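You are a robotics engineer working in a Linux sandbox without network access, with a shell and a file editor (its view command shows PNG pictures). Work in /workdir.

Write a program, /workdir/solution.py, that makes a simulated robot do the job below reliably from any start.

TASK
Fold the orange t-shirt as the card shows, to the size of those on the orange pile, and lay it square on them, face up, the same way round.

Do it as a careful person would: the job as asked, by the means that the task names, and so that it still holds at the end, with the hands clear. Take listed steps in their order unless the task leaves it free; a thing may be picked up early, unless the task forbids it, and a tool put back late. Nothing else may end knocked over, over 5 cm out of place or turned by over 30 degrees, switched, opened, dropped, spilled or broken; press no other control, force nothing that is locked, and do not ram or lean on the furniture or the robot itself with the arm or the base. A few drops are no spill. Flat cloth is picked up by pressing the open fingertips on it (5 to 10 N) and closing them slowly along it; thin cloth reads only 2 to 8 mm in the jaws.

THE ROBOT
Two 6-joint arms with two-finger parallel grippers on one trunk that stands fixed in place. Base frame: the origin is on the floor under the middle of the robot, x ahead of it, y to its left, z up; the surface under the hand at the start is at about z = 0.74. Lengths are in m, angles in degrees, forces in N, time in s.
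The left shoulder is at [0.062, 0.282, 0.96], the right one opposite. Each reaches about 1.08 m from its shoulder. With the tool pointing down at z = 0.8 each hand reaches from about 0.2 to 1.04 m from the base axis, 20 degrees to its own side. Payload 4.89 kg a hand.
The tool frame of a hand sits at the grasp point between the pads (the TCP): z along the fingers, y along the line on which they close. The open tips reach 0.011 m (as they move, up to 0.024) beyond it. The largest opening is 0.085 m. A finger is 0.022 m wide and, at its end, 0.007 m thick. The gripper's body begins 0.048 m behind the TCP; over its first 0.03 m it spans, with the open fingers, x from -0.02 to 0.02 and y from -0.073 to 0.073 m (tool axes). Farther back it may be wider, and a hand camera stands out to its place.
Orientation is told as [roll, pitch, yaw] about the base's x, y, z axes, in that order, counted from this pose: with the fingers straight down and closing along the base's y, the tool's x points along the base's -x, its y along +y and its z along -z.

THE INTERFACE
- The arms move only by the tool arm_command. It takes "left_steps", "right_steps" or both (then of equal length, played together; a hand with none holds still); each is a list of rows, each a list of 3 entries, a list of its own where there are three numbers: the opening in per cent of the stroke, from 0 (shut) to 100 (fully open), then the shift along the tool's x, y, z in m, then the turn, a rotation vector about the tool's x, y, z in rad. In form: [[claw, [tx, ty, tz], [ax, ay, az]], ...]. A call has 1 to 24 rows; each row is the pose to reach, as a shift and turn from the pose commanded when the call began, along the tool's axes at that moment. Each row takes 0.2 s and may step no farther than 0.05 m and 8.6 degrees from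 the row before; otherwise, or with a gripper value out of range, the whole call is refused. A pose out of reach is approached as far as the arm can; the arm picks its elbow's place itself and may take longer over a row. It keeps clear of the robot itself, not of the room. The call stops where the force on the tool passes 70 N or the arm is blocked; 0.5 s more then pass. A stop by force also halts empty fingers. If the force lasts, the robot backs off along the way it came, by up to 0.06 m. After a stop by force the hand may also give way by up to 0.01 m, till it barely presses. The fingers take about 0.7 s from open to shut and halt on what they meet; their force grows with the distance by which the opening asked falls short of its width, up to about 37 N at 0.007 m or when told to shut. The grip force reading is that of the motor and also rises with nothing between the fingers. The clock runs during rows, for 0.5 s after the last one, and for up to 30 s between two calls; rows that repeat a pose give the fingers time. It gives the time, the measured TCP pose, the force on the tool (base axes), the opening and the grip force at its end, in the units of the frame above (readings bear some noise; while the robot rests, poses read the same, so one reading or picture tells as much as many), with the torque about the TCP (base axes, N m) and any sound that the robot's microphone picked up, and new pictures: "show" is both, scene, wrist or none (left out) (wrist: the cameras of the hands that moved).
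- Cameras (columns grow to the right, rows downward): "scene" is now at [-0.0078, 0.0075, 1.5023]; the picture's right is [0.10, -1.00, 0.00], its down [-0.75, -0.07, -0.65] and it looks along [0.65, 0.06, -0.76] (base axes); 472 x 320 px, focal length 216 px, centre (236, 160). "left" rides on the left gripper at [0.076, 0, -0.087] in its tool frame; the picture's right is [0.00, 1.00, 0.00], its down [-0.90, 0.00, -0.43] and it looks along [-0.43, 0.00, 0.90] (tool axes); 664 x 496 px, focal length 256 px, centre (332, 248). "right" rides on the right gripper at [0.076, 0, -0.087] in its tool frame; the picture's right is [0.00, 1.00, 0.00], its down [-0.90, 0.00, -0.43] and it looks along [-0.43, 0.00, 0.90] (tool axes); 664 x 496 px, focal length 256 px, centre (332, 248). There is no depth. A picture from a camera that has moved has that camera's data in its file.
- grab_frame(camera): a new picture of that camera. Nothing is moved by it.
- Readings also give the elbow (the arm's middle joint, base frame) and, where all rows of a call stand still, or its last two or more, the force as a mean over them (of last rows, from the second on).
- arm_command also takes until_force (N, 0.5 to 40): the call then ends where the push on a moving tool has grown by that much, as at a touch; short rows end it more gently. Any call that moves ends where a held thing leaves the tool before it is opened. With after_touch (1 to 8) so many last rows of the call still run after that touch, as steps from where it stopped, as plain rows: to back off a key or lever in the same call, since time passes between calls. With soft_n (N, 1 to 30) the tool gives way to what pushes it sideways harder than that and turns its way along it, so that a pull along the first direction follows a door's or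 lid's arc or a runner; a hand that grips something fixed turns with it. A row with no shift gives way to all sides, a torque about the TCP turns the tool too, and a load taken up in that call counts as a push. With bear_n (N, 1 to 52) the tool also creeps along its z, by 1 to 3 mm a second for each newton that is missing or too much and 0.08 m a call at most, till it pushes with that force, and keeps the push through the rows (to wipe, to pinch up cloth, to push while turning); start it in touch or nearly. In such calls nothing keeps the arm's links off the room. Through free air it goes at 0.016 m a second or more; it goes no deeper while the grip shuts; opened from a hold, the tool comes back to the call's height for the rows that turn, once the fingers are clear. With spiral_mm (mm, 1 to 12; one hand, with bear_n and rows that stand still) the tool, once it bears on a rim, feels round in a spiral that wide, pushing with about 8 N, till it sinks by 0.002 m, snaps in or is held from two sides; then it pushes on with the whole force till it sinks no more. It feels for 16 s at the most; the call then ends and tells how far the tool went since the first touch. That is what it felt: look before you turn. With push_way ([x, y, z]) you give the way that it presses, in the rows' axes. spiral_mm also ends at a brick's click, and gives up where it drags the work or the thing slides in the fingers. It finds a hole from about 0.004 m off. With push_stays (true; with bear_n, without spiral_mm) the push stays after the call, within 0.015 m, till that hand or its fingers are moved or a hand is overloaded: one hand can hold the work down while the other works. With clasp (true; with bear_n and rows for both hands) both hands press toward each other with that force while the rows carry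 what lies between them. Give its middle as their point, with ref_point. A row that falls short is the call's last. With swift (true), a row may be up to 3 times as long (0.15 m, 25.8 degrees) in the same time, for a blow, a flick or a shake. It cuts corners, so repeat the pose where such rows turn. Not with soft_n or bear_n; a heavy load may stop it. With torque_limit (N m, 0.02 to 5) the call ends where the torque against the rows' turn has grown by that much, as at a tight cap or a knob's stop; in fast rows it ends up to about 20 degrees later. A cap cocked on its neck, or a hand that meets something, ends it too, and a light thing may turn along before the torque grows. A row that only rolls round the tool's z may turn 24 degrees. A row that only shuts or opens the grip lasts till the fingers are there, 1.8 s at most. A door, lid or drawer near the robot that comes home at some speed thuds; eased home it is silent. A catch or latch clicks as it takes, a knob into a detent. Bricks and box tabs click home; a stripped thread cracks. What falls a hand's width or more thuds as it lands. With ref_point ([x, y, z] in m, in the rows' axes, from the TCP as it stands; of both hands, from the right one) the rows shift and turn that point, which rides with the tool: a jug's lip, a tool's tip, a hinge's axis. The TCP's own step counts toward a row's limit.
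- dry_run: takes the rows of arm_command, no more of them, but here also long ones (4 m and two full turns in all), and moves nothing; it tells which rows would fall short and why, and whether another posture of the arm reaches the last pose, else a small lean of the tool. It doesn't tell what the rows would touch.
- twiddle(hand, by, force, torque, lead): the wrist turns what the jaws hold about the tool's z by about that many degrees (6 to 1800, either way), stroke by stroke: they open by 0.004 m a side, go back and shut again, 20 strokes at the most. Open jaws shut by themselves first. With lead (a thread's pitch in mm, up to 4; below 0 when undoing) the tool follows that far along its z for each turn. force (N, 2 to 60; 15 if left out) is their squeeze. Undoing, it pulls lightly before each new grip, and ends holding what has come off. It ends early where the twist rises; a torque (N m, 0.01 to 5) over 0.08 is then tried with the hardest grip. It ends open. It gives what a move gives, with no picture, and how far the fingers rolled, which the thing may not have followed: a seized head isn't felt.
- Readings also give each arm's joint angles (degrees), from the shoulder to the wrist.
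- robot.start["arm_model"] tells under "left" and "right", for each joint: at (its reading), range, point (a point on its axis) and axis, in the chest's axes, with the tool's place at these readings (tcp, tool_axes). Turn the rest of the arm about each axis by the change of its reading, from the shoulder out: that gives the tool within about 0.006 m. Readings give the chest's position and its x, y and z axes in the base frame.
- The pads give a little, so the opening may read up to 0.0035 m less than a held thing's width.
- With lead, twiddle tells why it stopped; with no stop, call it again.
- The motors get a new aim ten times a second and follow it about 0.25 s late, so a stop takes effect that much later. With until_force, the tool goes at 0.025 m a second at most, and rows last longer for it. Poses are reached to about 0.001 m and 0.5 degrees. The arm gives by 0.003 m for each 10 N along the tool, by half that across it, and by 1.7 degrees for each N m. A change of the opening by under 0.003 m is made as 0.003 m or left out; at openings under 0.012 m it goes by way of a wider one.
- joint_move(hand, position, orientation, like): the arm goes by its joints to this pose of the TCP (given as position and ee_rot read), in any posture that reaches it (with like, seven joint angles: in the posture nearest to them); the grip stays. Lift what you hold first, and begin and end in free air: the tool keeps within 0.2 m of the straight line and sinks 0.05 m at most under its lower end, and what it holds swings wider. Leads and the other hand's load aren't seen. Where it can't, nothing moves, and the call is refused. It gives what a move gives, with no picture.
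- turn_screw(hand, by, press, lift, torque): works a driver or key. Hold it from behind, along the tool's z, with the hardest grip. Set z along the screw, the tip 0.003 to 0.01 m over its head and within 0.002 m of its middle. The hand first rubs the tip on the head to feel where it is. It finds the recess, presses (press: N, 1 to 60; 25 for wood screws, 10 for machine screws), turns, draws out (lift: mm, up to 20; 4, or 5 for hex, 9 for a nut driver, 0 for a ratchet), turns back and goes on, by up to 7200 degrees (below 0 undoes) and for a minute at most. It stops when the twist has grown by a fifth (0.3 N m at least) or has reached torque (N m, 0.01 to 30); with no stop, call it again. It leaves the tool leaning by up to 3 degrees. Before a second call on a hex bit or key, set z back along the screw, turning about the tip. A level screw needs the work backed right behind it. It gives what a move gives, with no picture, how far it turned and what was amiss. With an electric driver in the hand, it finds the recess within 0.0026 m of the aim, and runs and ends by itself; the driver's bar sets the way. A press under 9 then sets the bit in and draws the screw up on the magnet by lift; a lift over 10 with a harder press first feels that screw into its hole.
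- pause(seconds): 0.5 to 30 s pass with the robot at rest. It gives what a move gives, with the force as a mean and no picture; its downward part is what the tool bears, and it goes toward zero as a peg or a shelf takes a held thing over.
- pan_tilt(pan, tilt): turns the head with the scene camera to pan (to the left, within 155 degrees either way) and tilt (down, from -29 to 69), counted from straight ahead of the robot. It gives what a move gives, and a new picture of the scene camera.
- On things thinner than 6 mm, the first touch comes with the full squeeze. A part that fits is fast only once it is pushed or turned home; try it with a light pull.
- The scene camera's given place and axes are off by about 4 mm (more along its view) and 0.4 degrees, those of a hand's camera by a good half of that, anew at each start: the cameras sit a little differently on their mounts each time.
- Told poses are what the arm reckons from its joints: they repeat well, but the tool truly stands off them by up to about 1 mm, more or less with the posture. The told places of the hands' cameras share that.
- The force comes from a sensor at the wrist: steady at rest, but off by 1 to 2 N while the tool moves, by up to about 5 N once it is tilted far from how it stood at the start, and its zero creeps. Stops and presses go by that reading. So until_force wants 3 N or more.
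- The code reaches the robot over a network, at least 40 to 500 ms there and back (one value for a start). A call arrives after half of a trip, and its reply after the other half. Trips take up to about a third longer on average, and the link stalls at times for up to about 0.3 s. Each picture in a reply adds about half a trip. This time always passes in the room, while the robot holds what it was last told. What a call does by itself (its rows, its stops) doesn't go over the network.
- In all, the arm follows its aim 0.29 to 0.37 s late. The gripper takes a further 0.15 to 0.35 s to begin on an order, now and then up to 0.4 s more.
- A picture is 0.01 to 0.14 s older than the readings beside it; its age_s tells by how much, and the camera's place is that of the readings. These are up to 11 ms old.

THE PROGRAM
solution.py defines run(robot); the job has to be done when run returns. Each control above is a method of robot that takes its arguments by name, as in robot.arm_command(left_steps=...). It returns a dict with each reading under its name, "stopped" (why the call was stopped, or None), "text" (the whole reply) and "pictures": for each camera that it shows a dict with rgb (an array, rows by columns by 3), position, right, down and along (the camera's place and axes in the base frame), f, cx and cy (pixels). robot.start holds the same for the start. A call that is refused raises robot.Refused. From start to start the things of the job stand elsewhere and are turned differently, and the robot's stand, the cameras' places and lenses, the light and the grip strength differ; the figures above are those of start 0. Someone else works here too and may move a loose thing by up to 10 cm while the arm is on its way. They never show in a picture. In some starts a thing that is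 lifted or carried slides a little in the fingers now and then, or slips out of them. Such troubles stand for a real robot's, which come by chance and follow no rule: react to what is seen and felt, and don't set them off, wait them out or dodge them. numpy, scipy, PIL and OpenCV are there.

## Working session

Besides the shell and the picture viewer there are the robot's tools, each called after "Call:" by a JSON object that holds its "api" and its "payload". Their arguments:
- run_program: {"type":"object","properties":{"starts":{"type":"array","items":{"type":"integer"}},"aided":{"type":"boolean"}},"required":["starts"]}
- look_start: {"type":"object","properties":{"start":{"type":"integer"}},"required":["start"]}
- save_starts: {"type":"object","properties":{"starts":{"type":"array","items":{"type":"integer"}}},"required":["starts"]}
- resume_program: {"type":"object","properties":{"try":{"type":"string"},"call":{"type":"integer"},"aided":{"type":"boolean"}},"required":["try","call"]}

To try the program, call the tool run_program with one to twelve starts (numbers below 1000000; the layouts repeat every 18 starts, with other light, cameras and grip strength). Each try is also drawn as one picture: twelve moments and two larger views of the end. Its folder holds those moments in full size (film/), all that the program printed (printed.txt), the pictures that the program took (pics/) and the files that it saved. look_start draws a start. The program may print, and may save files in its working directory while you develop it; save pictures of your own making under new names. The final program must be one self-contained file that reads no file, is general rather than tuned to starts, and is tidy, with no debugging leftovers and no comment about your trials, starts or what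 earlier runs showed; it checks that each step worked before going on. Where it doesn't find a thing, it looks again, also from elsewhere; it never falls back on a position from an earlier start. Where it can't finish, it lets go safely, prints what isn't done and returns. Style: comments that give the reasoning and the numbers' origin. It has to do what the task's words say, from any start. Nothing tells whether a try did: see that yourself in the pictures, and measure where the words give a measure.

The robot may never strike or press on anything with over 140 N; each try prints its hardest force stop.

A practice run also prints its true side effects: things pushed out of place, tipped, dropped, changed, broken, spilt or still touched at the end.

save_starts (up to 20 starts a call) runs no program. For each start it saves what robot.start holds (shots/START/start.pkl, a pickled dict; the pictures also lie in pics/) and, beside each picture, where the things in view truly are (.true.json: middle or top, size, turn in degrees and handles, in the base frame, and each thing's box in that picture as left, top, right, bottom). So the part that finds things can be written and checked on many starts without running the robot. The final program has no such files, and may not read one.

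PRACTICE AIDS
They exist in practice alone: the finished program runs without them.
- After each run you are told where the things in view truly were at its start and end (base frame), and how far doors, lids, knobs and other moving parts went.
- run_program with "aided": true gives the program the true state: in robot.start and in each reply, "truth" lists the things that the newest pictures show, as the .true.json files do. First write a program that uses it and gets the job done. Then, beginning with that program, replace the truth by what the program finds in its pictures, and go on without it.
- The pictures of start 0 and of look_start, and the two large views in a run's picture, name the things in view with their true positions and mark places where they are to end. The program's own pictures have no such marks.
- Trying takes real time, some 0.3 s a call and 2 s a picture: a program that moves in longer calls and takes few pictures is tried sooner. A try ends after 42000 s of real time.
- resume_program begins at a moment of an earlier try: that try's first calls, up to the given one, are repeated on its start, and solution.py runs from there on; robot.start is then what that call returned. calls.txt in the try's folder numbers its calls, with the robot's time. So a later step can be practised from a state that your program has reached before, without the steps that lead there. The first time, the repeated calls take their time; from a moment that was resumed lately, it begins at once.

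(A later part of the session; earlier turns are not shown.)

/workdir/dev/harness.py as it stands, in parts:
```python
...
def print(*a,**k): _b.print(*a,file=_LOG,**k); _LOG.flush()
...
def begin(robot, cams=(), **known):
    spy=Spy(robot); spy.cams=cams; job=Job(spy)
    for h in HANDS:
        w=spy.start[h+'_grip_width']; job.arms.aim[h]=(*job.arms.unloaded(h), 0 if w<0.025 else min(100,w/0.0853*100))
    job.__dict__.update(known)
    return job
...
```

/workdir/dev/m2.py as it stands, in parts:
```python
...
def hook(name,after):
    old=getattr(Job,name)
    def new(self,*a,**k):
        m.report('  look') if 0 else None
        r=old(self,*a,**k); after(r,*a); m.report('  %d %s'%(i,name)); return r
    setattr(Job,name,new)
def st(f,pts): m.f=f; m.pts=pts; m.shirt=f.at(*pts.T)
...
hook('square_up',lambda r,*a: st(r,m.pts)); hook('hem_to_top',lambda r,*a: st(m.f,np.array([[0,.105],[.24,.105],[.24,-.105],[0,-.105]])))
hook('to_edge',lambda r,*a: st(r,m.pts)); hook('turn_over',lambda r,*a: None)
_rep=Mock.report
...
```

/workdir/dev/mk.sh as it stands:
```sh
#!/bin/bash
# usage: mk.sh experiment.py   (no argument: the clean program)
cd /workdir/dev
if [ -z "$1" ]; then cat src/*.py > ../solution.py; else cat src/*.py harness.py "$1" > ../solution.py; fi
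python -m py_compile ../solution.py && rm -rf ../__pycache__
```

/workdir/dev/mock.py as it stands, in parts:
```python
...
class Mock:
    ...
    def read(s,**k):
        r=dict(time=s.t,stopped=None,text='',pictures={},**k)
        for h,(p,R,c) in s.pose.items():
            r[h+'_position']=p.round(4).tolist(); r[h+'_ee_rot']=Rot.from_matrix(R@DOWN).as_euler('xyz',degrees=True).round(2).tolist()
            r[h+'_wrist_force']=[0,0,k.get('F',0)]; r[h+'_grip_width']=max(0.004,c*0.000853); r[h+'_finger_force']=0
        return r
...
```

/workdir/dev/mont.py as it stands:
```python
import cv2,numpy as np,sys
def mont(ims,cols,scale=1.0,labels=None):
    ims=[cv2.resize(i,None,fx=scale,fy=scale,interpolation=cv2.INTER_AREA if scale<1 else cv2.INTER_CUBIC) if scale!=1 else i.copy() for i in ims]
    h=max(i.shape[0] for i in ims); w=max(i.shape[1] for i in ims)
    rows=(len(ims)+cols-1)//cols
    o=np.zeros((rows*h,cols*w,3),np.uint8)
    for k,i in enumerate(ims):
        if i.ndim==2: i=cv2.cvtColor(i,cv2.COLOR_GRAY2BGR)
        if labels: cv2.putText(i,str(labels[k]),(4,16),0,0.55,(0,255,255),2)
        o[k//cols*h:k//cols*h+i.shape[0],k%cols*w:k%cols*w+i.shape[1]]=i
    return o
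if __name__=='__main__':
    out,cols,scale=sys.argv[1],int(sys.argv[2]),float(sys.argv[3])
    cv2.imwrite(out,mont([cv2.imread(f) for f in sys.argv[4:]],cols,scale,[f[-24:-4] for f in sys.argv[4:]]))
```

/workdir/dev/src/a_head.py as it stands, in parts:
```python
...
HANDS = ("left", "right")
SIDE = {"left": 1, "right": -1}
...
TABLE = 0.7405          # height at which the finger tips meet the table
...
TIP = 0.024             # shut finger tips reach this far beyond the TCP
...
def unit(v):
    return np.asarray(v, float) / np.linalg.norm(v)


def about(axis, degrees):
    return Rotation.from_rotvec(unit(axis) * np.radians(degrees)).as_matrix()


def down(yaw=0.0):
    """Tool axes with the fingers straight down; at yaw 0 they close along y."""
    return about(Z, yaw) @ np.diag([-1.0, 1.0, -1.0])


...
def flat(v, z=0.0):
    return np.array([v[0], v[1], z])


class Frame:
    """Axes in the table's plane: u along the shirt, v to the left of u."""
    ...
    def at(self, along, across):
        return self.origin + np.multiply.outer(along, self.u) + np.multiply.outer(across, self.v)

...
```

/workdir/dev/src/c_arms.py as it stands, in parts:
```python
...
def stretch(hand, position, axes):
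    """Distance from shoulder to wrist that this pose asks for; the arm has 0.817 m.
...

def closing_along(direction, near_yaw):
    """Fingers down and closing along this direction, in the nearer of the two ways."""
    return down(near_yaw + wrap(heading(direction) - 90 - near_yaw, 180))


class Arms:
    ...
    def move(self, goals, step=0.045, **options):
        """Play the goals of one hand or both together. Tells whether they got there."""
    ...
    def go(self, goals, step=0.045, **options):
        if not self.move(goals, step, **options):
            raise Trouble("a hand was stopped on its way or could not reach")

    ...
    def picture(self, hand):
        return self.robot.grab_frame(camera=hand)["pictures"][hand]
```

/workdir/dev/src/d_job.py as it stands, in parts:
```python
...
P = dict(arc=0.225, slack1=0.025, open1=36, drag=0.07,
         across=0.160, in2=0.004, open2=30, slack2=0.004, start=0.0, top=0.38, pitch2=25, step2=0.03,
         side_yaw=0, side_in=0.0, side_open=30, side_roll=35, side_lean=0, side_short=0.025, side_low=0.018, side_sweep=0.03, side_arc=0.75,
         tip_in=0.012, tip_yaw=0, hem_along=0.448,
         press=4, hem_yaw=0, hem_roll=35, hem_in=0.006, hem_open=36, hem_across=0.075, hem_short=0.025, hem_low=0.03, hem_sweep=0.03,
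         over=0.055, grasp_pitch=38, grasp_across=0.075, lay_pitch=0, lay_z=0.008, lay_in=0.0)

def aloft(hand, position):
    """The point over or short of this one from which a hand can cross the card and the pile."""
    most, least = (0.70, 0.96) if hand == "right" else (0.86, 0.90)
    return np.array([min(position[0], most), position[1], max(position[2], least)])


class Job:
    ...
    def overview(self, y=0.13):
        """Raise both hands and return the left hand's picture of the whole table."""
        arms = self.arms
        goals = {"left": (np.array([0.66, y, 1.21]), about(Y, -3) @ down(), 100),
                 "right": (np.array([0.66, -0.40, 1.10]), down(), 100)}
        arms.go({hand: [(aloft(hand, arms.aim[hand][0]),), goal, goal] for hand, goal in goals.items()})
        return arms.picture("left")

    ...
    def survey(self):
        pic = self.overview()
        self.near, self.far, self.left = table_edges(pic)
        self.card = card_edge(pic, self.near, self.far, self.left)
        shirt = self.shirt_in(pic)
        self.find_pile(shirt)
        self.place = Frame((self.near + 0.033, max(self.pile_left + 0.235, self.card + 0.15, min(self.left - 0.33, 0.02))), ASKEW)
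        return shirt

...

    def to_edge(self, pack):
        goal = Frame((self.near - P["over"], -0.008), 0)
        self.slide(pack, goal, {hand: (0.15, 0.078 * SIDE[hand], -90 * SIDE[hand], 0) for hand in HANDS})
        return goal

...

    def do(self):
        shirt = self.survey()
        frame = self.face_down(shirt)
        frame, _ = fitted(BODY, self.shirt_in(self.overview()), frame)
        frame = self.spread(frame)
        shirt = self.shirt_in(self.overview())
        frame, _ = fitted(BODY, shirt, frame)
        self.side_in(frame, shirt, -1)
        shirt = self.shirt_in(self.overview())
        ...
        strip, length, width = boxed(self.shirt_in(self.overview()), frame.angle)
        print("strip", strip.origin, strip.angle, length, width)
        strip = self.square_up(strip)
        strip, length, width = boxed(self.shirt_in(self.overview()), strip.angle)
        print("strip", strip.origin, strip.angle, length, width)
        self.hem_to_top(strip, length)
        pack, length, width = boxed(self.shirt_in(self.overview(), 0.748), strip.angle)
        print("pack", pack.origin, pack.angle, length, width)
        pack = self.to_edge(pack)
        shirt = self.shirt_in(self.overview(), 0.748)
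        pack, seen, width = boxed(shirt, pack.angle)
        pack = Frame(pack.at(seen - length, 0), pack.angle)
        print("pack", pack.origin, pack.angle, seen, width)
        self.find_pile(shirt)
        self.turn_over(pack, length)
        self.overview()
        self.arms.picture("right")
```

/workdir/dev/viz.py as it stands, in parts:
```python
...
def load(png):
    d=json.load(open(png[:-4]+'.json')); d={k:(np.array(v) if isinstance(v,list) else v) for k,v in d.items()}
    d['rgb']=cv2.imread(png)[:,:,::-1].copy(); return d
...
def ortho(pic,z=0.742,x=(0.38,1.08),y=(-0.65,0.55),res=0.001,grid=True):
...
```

```bash
cd /workdir/dev; python - <<'E'
s=open('src/d_job.py').read()
a=s.index("    def to_edge"); b=s.index("    def do(self)")
s=s[:a]+'''    def bite(self, pack, length, across):
        arms, goals = self.arms, {}
        for hand in HANDS:
            pitch, gap, beyond, final, rise = P["bite"][hand]
            axes = about(Z, pack.angle) @ about(Y, pitch) @ about(X, -SIDE[hand] * P["bite_splay"]) @ down(-90 * SIDE[hand])
            outward = axes[:, 1] * np.sign(axes[:2, 1] @ pack.u)

            def pose(along, lift, gap):
                tips = TIP - 0.013 * (gap / 0.085) ** 2
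                low = 0.011 * abs(axes[2, 0]) + 0.007 * abs(axes[2, 1])
                finger = flat(pack.at(along, SIDE[hand] * across), TABLE + lift + low)
                return finger - gap / 2 * outward - tips * axes[:, 2], axes, gap / 0.00085

            first = length + beyond
            goals[hand] = [(aloft(hand, pose(first, 0, gap)[0] - 0.05 * X), axes, gap / 0.00085), pose(first, 0.04, gap), pose(first, 0.001, gap)]
            goals[hand] += [pose(first + t * (length - final - first), rise * t * t - 0.001, gap * (1 - t))
                            for t in (0.12, 0.24, 0.36, 0.48, 0.6, 0.72, 1)]
        arms.go({hand: goal[:3] for hand, goal in goals.items()})
        arms.go({hand: [()] for hand in HANDS})
        arms.move({hand: goal[3:-1] for hand, goal in goals.items()})
        arms.move({hand: goal[-1:] for hand, goal in goals.items()})

    def turn_over(self, pack, length, width):
        arms, across = self.arms, width / 2 - P["bite_in"]
        self.bite(pack, length, across)
        hang, top = length + P["hang"], 0.781

        def holding(hand, frame, along, z, pitch):
            point = flat(frame.at(along, SIDE[hand] * (across - P["lay_slack"])), z)
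            axes = about(Z, frame.angle) @ about(Y, -pitch) @ about(X, -SIDE[hand] * P["bite_splay"]) @ down(-90 * SIDE[hand])
            axes = reaching(hand, point, axes)
            return point - TIP * axes[:, 2], axes

        back = P["bite"]["left"][0]
        arms.go({hand: [holding(hand, pack, length - 0.03, TABLE + 0.06, -back), holding(hand, pack, 0.14, TABLE + 0.18, 0),
                        holding(hand, pack, 0.10, top + hang + 0.04, 15)] for hand in HANDS}, step=0.03)
        first, last = self.length + P["lay_first"], self.length - length + P["lay_last"]
        arms.go({hand: [holding(hand, self.pile, first - 0.08, top + hang + 0.04, 30), holding(hand, self.pile, first, top + hang + 0.03, 35), (), ()]
                 for hand in HANDS}, step=0.03)
        arms.go({hand: [holding(hand, self.pile, first, top + hang, 35), holding(hand, self.pile, last + 0.55 * hang, top + 0.62 * hang, 40),
                        holding(hand, self.pile, last + 0.2 * hang, top + 0.28 * hang, P["lay_pitch"]),
                        holding(hand, self.pile, last + 0.012, top + P["lay_z"], P["lay_pitch"])] for hand in HANDS}, step=0.02)
        arms.go({hand: [(None, None, 45)] for hand in HANDS})
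        arms.go({hand: [(arms.aim[hand][0] - flat(0.035 * self.pile.u, -0.01),), (arms.aim[hand][0] - flat(0.045 * self.pile.u, -0.08),)]
                 for hand in HANDS}, step=0.02)

'''+s[b:]
a=s.index("        pack = self.to_edge(pack)"); b=s.index("        self.overview()\n        self.arms.picture")
s=s[:a]+"        self.turn_over(pack, length, width)\n"+s[b:]
s=s.replace("over=0.055, grasp_pitch=38, grasp_across=0.075, lay_pitch=0, lay_z=0.008, lay_in=0.0)","""bite=dict(left=(8, 0.05, 0.006, 0.035, 0.003), right=(30, 0.055, 0.006, 0.025, 0.003)), bite_splay=6, bite_in=0.03,
         hang=0.0, lay_slack=0.0, lay_first=0.015, lay_last=0.0, lay_pitch=45, lay_z=0.022)""")
open('src/d_job.py','w').write(s)
s=open('src/c_arms.py').read()
s=s.replace('''def closing_along(''','''def reaching(hand, tips, axes):
    """These axes, turned away from the shoulder just as far as the reach calls for."""
    out = unit(flat(tips - (0.06, 0.42 * SIDE[hand], 0)))
    # The arm is longest with the fingers 21 degrees below level, turned a little inward.
    best = about(Z, -8 * SIDE[hand]) @ unit(out - 0.38 * Z)
    most = np.degrees(np.arccos(axes[:, 2] @ best))
    tries = [about(np.cross(axes[:, 2], best), a) @ axes for a in np.arange(0, most, 2)]
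    return next((a for a in tries if stretch(hand, tips - TIP * a[:, 2], a) < 0.806), tries[-1])


def closing_along(''')
open('src/c_arms.py','w').write(s)
s=open('m2.py').read()
s=s.replace("hook('to_edge',lambda r,*a: st(r,m.pts)); ","")
open('m2.py','w').write(s)
E
cat > e7.py <<'E'
def run(robot):
    job=begin(robot)
    try: job.do()
    except Exception as e:
        import traceback; print(traceback.format_exc()); _b.print('ERR',repr(e))
E
(python m2.py e7.py 0 1 2 3 > out/m1.txt & python m2.py e7.py 4 7 9 11 > out/m2.txt; wait); cat out/m1.txt out/m2.txt | grep -E 'turn_over|ERR|end'
```

```text
  0 turn_over -gap -0.014 w3-upper call 60 row 4 | joint right 8.287 q3 call 60 row 2
  0 end -gap -0.024 w3-upper call 61 row 0 | joint right 0.833 q3 call 61 row 0
  1 turn_over -gap -0.014 w3-upper call 60 row 3 | D left 0.829 call 57 row 20 | joint right -2.973 q3 call 60 row 2
  1 end -gap -0.014 w2-upper call 61 row 0 | joint right -6.817 q3 call 61 row 0
  2 turn_over -gap 0.04 w2-upper call 60 row 5 | D left 0.805 call 58 row 9 | joint right -5.686 q3 call 60 row 1
  2 end -gap 0.041 w2-upper call 61 row 1
  3 turn_over -gap -0.003 w3-upper call 60 row 4 | D left 0.805 call 57 row 18 | joint right 9.222 q3 call 60 row 2
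  3 end -gap -0.013 w2-upper call 61 row 0 | joint right 0.674 q3 call 61 row 0
  4 turn_over -gap 0.038 w2-upper call 60 row 5 | D left 0.806 call 57 row 18
  4 end -gap 0.037 w2-upper call 61 row 0
  7 turn_over -gap 0.023 w2-upper call 61 row 5 | D left 0.856 call 57 row 22
  7 end -gap 0.022 w2-upper call 62 row 0
  9 turn_over joint right 6.745 q3 call 60 row 3
  9 end joint right 1.841 q3 call 61 row 0
  11 turn_over -gap -0.025 w3-upper call 60 row 3 | D left 0.802 call 57 row 18 | joint right -1.883 q3 call 60 row 2
  11 end -gap -0.04 w3-upper call 61 row 0 | joint right -5.495 q3 call 61 row 0
```

```bash
cd /workdir/dev; sed -i 's/lay_pitch=45/lay_pitch=25/; s/top + 0.62 \* hang, 40)/top + 0.62 * hang, 30)/' src/d_job.py; (python m2.py e7.py 0 2 3 > out/m1.txt & python m2.py e7.py 4 7 9 > out/m2.txt; wait); cat out/m1.txt out/m2.txt | grep -E 'turn_over|ERR|end'
cat > e8.py <<'E'
def run(robot):
    job=begin(robot,cams=('left','right'),near=0.43,far=0.993,left=0.445,card=-0.29,pile=Frame((0.465,-0.379),-2),length=0.238,width=0.215)
    pack=Frame((0.4571,-0.0025),0.97)
    try:
        job.turn_over(pack,0.247,0.222)
        job.arms.robot.cams=()
        job.overview(); job.arms.picture('right')
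    except Exception as e:
        import traceback; print(traceback.format_exc()); _b.print('ERR',repr(e))
E
./mk.sh e8.py
```

```text
  0 turn_over joint right -6.598 q3 call 60 row 1
  2 turn_over -gap -0.032 w2-upper call 60 row 3 | D left 0.806 call 58 row 9
  2 end -gap -0.037 w2-w2 call 61 row 0
  3 turn_over D left 0.805 call 57 row 18 | joint right -5.969 q3 call 60 row 1
  4 turn_over -gap -0.028 w2-w2 call 60 row 5 | D left 0.806 call 57 row 18
  4 end -gap -0.028 w2-w2 call 61 row 0
  7 turn_over D left 0.856 call 57 row 22
  9 turn_over joint right -7.075 q3 call 60 row 1
```

Call:
{"api": "resume_program", "payload": {"try": "020_start3", "call": 54, "aided": true}}

```text
start 3: the program ran to its end; ended at 170 s after 31 calls; force stops 0; side effects: none; picture: runs/021_start3/film.png
truly, at the start (base frame, m): orange t-shirt middle [0.698, 0.018, 0.751], its own corners (two of the hem, then the upper outer ends) [[0.65, 0.178, 0.742], [0.495, -0.069, 0.742], [0.68, -0.209, 0.741], [0.748, 0.188, 0.741]], the middle of its top edge [0.874, -0.005, 0.742], 54% lying open; folded orange t-shirt middle [0.584, -0.383, 0.771], turned -92.0 degrees; folded orange t-shirt middle [0.593, -0.393, 0.75], turned -94.0 degrees; lantern stem middle [0.53, 0.516, 0.808], turned -90.0 degrees; teal lantern rib middle [0.732, 0.498, 0.81], turned -180.0 degrees; teal lantern rib middle [0.732, 0.536, 0.81], turned -180.0 degrees; folding card middle [0.852, -0.467, 0.842], turned -88.0 degrees; teal lantern rib middle [0.732, 0.574, 0.81], turned -180.0 degrees; stem holder middle [0.53, 0.574, 0.748], turned -90.0 degrees
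truly, at the end (base frame, m): orange t-shirt middle [0.552, -0.374, 0.793], its own corners (two of the hem, then the upper outer ends) [[0.642, -0.26, 0.772], [0.623, -0.476, 0.799], [0.599, -0.351, 0.797], [0.619, -0.338, 0.79]], the middle of its top edge [0.685, -0.379, 0.783], 31% lying open; folded orange t-shirt middle [0.584, -0.383, 0.771], turned -92.0 degrees; folding card middle [0.852, -0.467, 0.842], turned -88.0 degrees; folded orange t-shirt middle [0.593, -0.393, 0.75], turned -94.0 degrees
```

```bash
cd /workdir/dev; cut -c1-230 ../runs/021_start3/log.txt; ls ../runs/021_start3/pics/*.png | wc -l; python sh2.py '021_start3' 0: 5 0.55
```

```text
#1 t142.7 real 14 n17  | l [0.6875, 0.0848, 0.7669] [-8.1, -5.8, -88.2] F[0.1, 0.3, 2.0] w0.0500 g1 | r [0.6988, -0.0824, 0.7742] [29.9, -5.2, 87.9] F[-1.3, 0.5, 1.5] w0.0552 g0
#4 t143.9 real 31 n1  | l [0.6871, 0.0849, 0.7668] [-8.1, -5.7, -88.2] F[0.2, 0.3, 2.0] w0.0500 g0 | r [0.6986, -0.0823, 0.7751] [29.8, -5.2, 87.9] F[-1.5, 0.7, 1.7] w0.0552 g0
#7 t146.1 real 69 n6  | l [0.6771, 0.0851, 0.7708] [-7.9, -5.8, -88.2] F[2.2, 0.4, 7.8] w0.0140 g5 | r [0.6966, -0.0823, 0.7702] [30.3, -5.2, 87.9] F[-0.6, 0.9, 3.9] w0.0148 g2
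#10 t148.0 real 108 n1  | l [0.6724, 0.0844, 0.7717] [-8.1, -5.9, -88.1] F[1.7, 0.5, 8.2] w0.0076 g31 | r [0.6949, -0.0823, 0.7687] [30.2, -5.3, 87.8] F[-0.9, 0.7, 5.9] w0.0084 g13
#13 t151.8 real 183 n14  | l [0.5495, 0.0829, 1.0906] [15.1, -5.9, -90.7] F[0.8, 0.4, -1.0] w0.0072 g29 | r [0.5537, -0.0841, 1.09] [-14.8, -5.5, 92.1] F[0.9, 0.4, -2.1] w0.0080 g10
#16 t156.7 real 280 n19  | l [0.7064, -0.3034, 1.0762] [36.0, -6.1, -96.6] F[1.4, 0.2, -1.9] w0.0068 g28 | r [0.7017, -0.4705, 1.0773] [-35.4, -4.7, 91.3] F[0.9, 0.1, -2.8] w0.0076 g9
#19 t161.7 real 373 n20  | l [0.4606, -0.2946, 0.8244] [25.3, -5.1, -94.8] F[1.7, 0.2, -0.6] w0.0068 g28 | r [0.4558, -0.4616, 0.8244] [-25.3, -5.1, 90.5] F[2.2, -0.2, -1.6] w0.0076 g9
#22 t163.5 real 406 n1  | l [0.4607, -0.2945, 0.8243] [25.3, -5.6, -94.8] F[1.4, 0.2, -1.1] w0.0380 g0 | r [0.4558, -0.4615, 0.8243] [-25.2, -5.1, 90.5] F[1.6, 0.2, -1.5] w0.0388 g0
#25 t165.7 real 434 n6  | l [0.415, -0.2928, 0.9035] [25.3, -5.6, -94.8] F[1.7, 0.3, -1.5] w0.0380 g0 | r [0.4103, -0.4599, 0.9042] [-25.3, -5.1, 90.5] F[2.1, 0.6, -1.9] w0.0388 g0
#28 t169.9 real 440 n16  | l [0.6598, 0.1302, 1.2093] [0.0, -2.9, -0.3] F[0.6, -0.2, -0.5] w0.0852 g0 | r [0.66, -0.4, 1.0994] [-0.4, -0.2, -0.3] F[-0.1, 0.1, -0.1] w0.0852 g0
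   truth {'centre': [0.552, -0.374, 0.793], 'corners': [[0.446, -0.273, 0.799], [0.442, -0.479, 0.802], [0.66, -0.49, 0.787], [0.678, -0.284, 0.784]], 'top_z': 0.819, 'own_corners': [[0.642, -0.26, 0.772], [0.623, -0.476, 0.799], 
   truth {'centre': [0.552, -0.374, 0.793], 'corners': [[0.446, -0.273, 0.799], [0.442, -0.479, 0.802], [0.66, -0.49, 0.787], [0.678, -0.284, 0.784]], 'top_z': 0.819, 'own_corners': [[0.642, -0.26, 0.772], [0.623, -0.476, 0.799], 
21
21
```

View /workdir/dev/out/a.png

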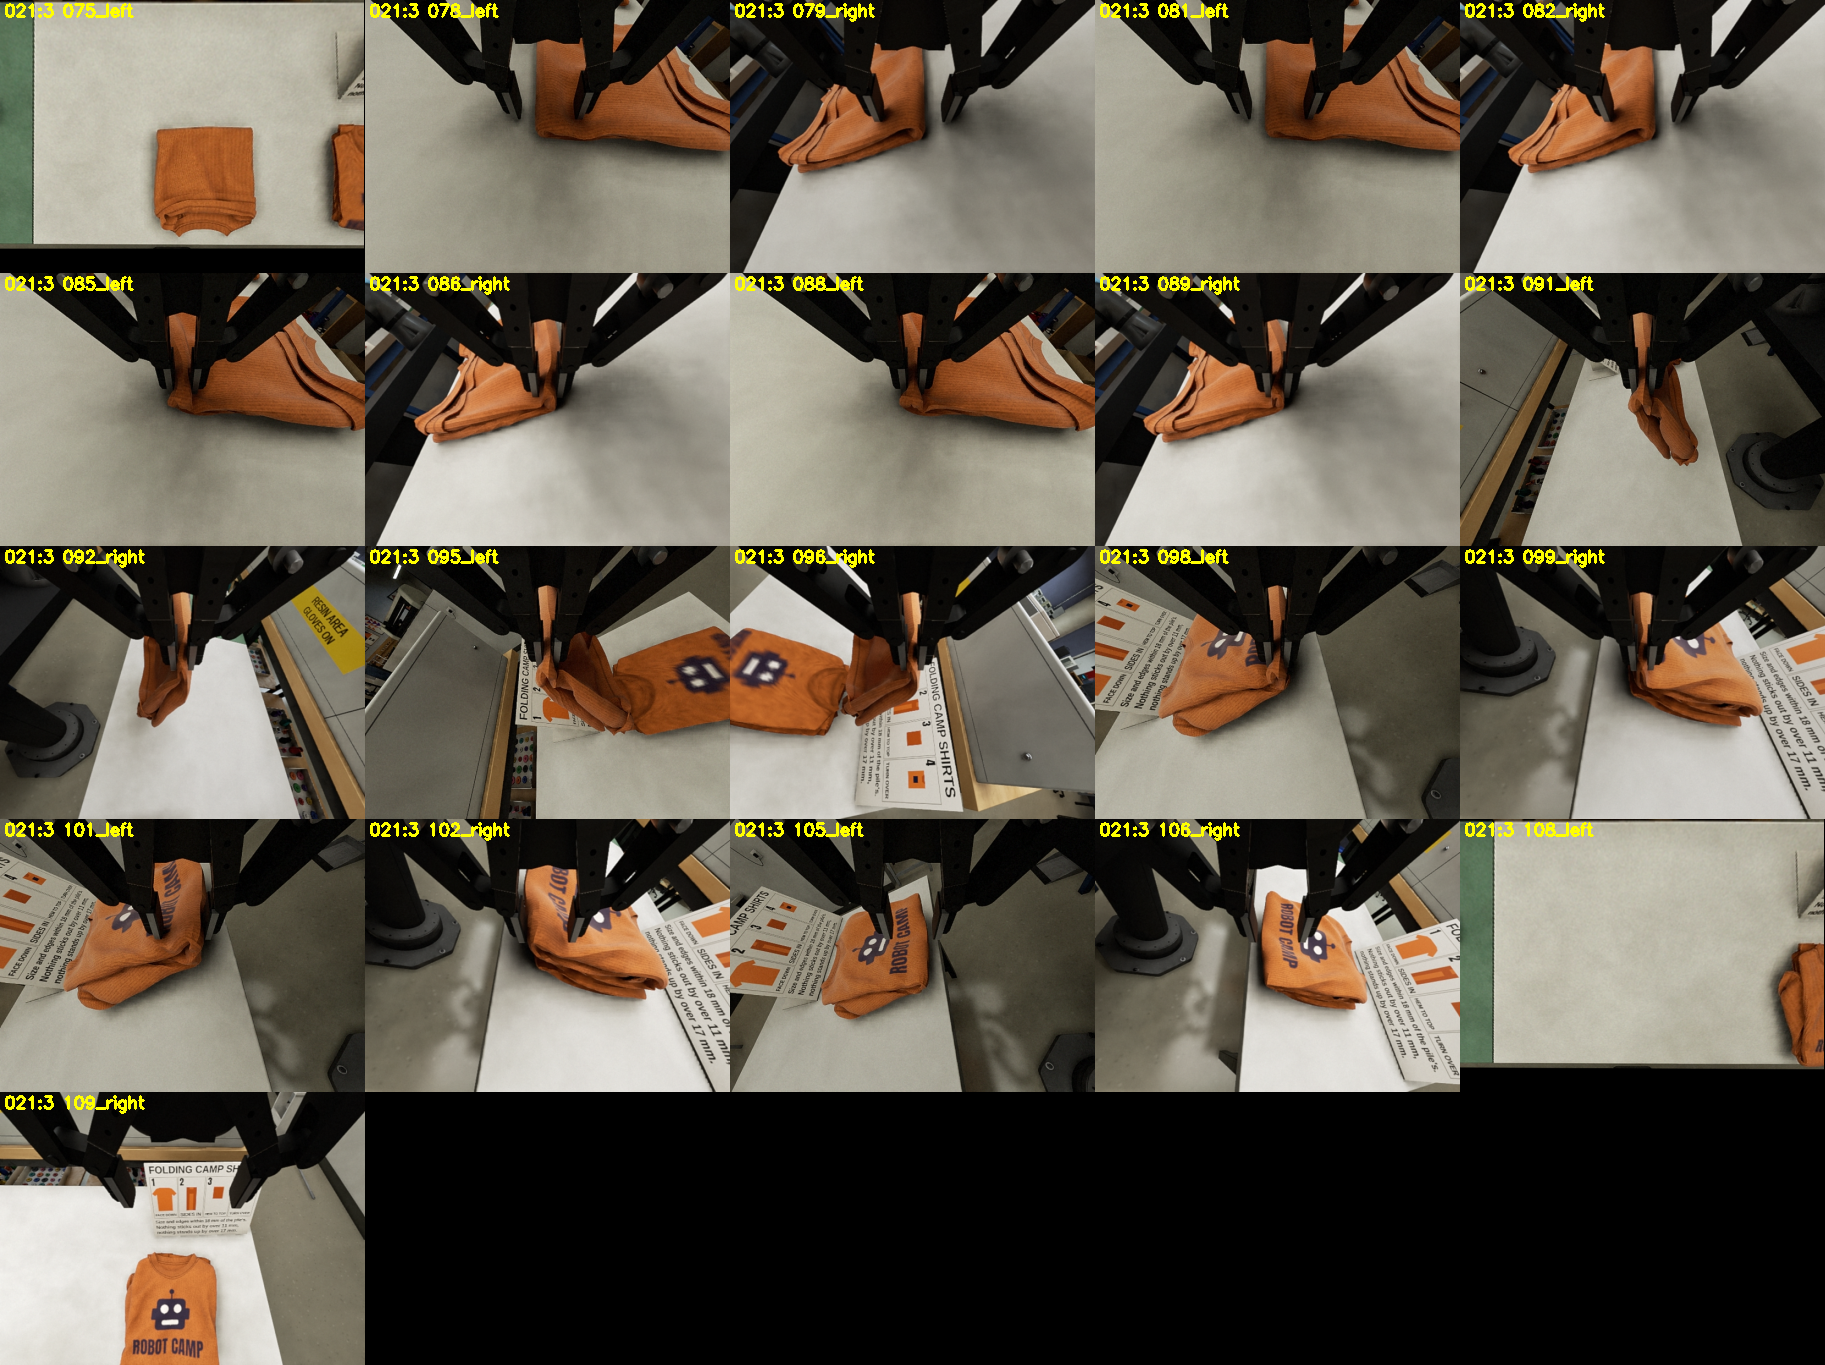

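```bash
cd /workdir/dev; python - <<'E'
import glob,cv2,numpy as np
from viz import load,ortho
from mont import mont
R='/workdir/runs/021_start3/'
ims=[ortho(load(R+'pics/109_right.png'),z=0.79,x=(0.40,0.80),y=(-0.6,-0.18),res=0.0007),ortho(load('/workdir/runs/020_start3/pics/003_right.png'),z=0.775,x=(0.40,0.80),y=(-0.6,-0.18),res=0.0007)]
for n in ('098_left','099_right','105_left','106_right'): ims.append(cv2.resize(load(R+'pics/%s.png'%n)['rgb'][::-1,::-1,::-1][100:400,110:450],None,fx=1.8,fy=1.8,interpolation=cv2.INTER_CUBIC))
cv2.imwrite('out/a.png',mont(ims,3,1))
E
ls ../runs/021_start3/film
```

```text
00_0s.png
01_14s.png
02_29s.png
03_51s.png
04_63s.png
05_76s.png
06_89s.png
07_100s.png
08_111s.png
09_137s.png
10_157s.png
11_170s.png
```

View /workdir/dev/out/a.png

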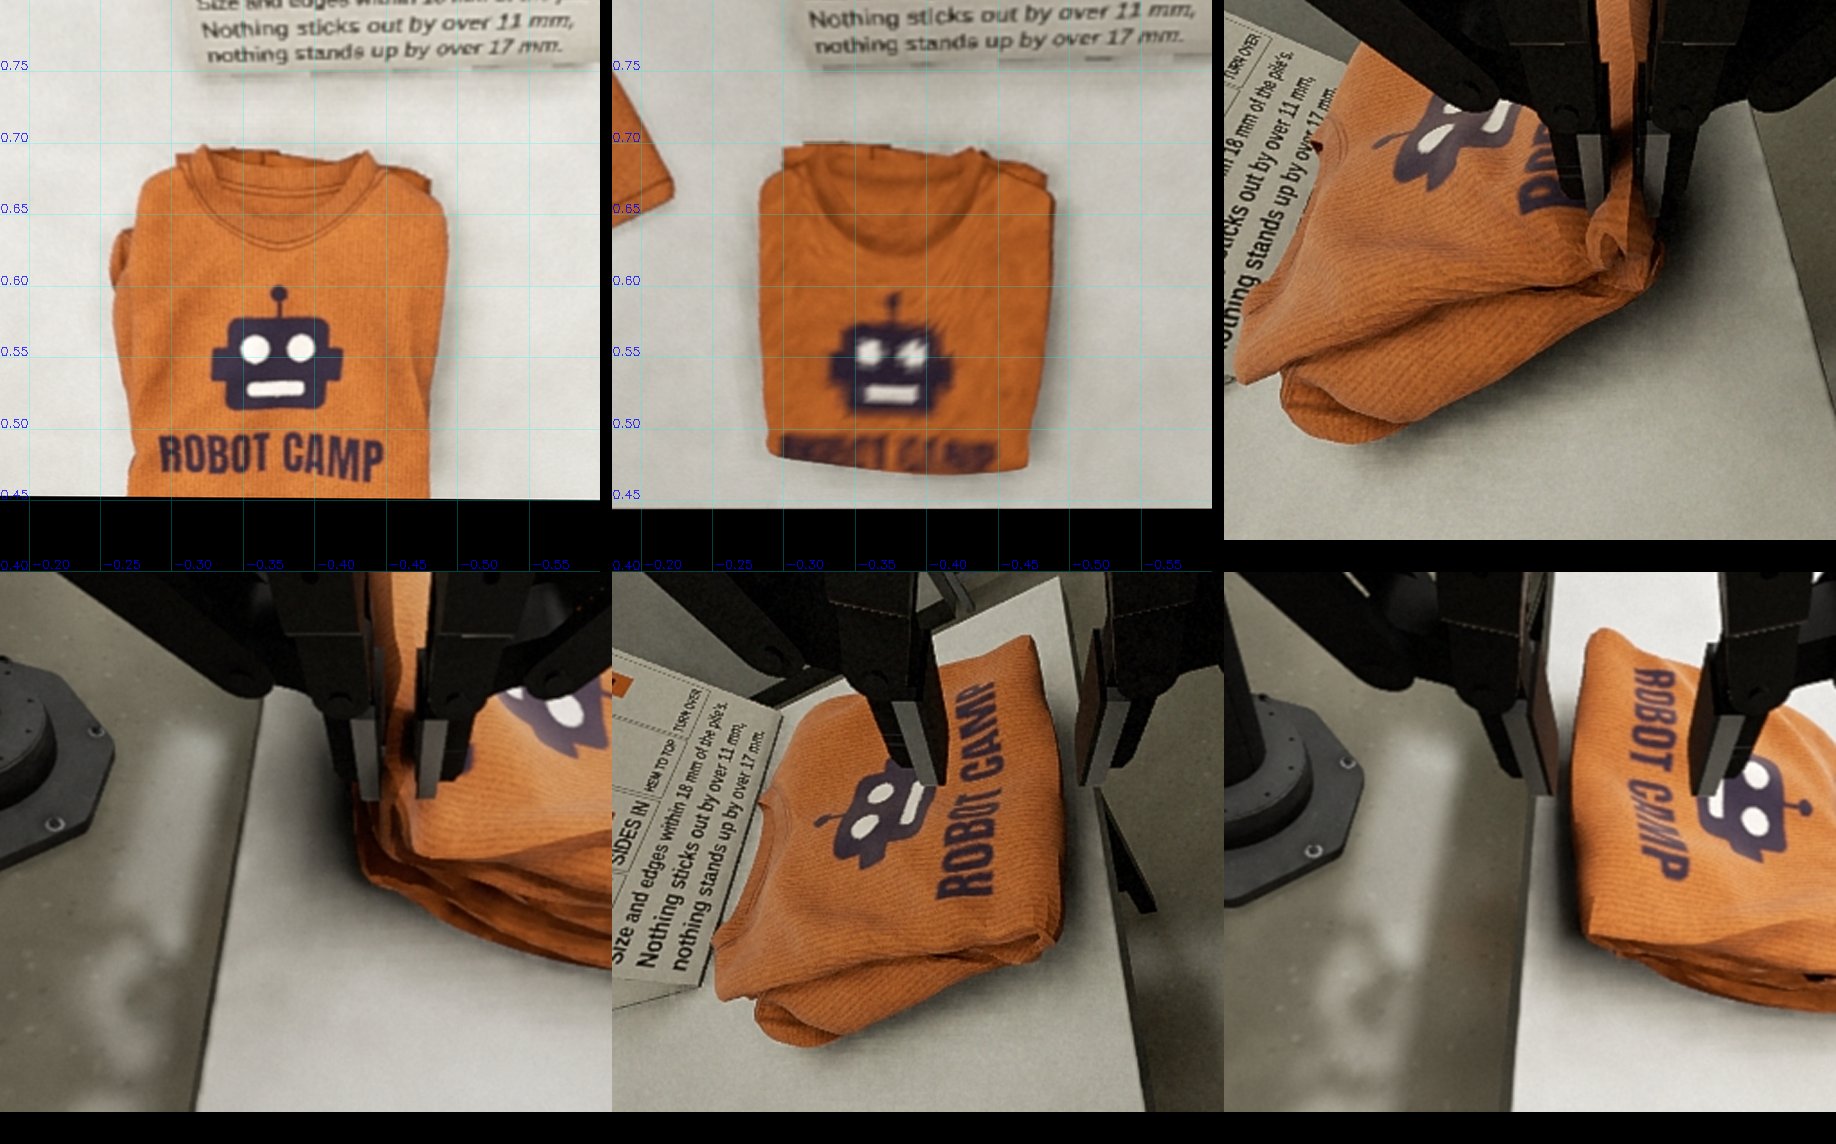

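View /workdir/runs/021_start3/film.png

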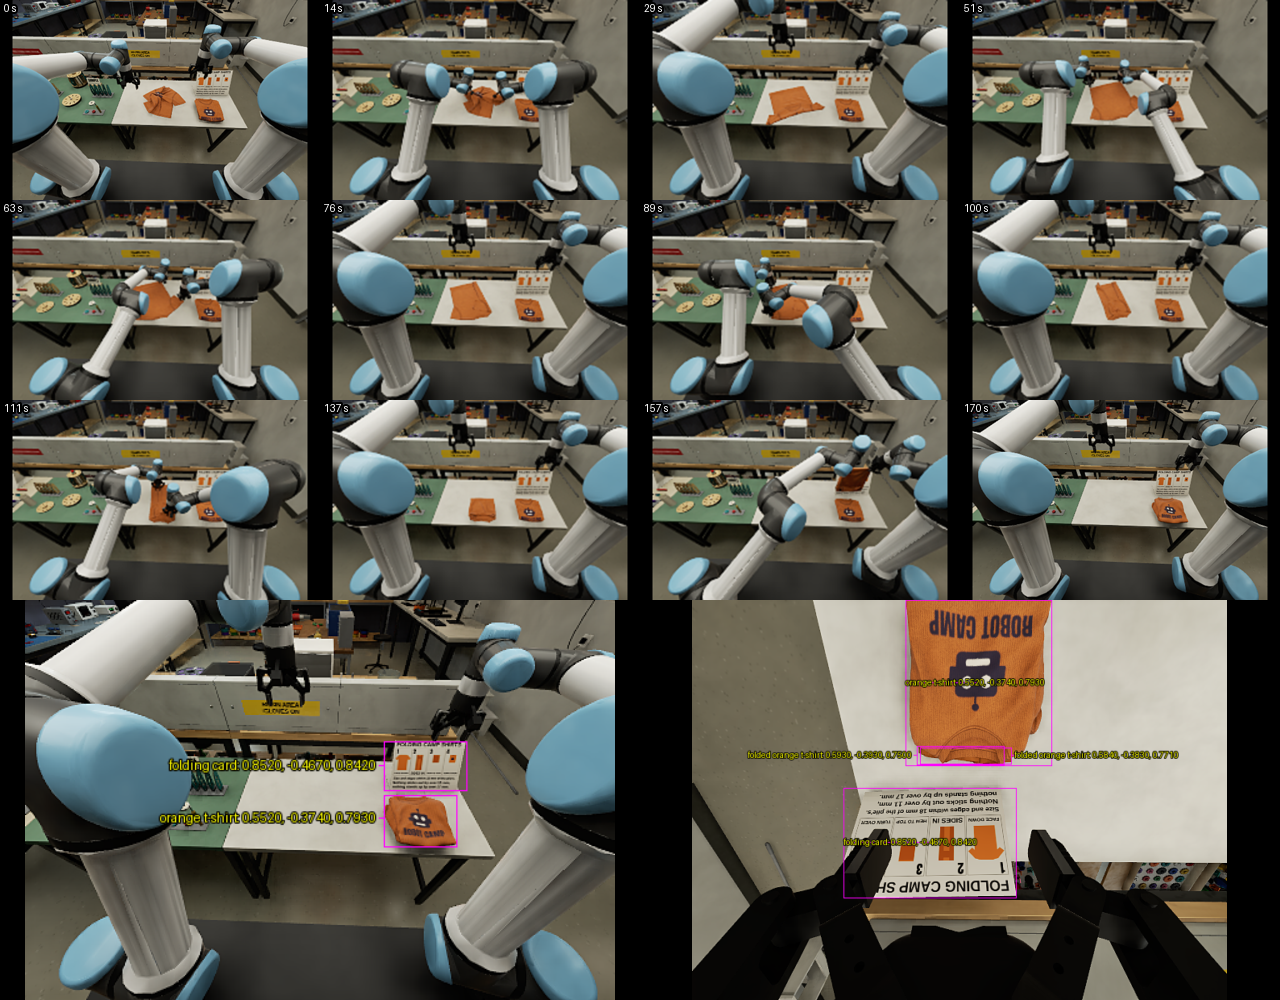

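```bash
cd /workdir/dev; python - <<'E'
import glob,cv2,numpy as np
from viz import load,ortho
from mont import mont
ims=[];lab=[]
for s in (3,4,5,7,9,11):
    L=[x for x in sorted(glob.glob('/workdir/runs/020_start%d/pics/*left.png'%s)) if '/000_' not in x]
    ims.append(ortho(load(L[5]),z=0.748,x=(0.42,0.96),y=(-0.14,0.17),res=0.001,grid=False)); lab.append('%d %s'%(s,L[5][-12:-4]))
cv2.imwrite('out/a.png',mont(ims,6,1.05,lab))
E
```

```text
(no output)
```

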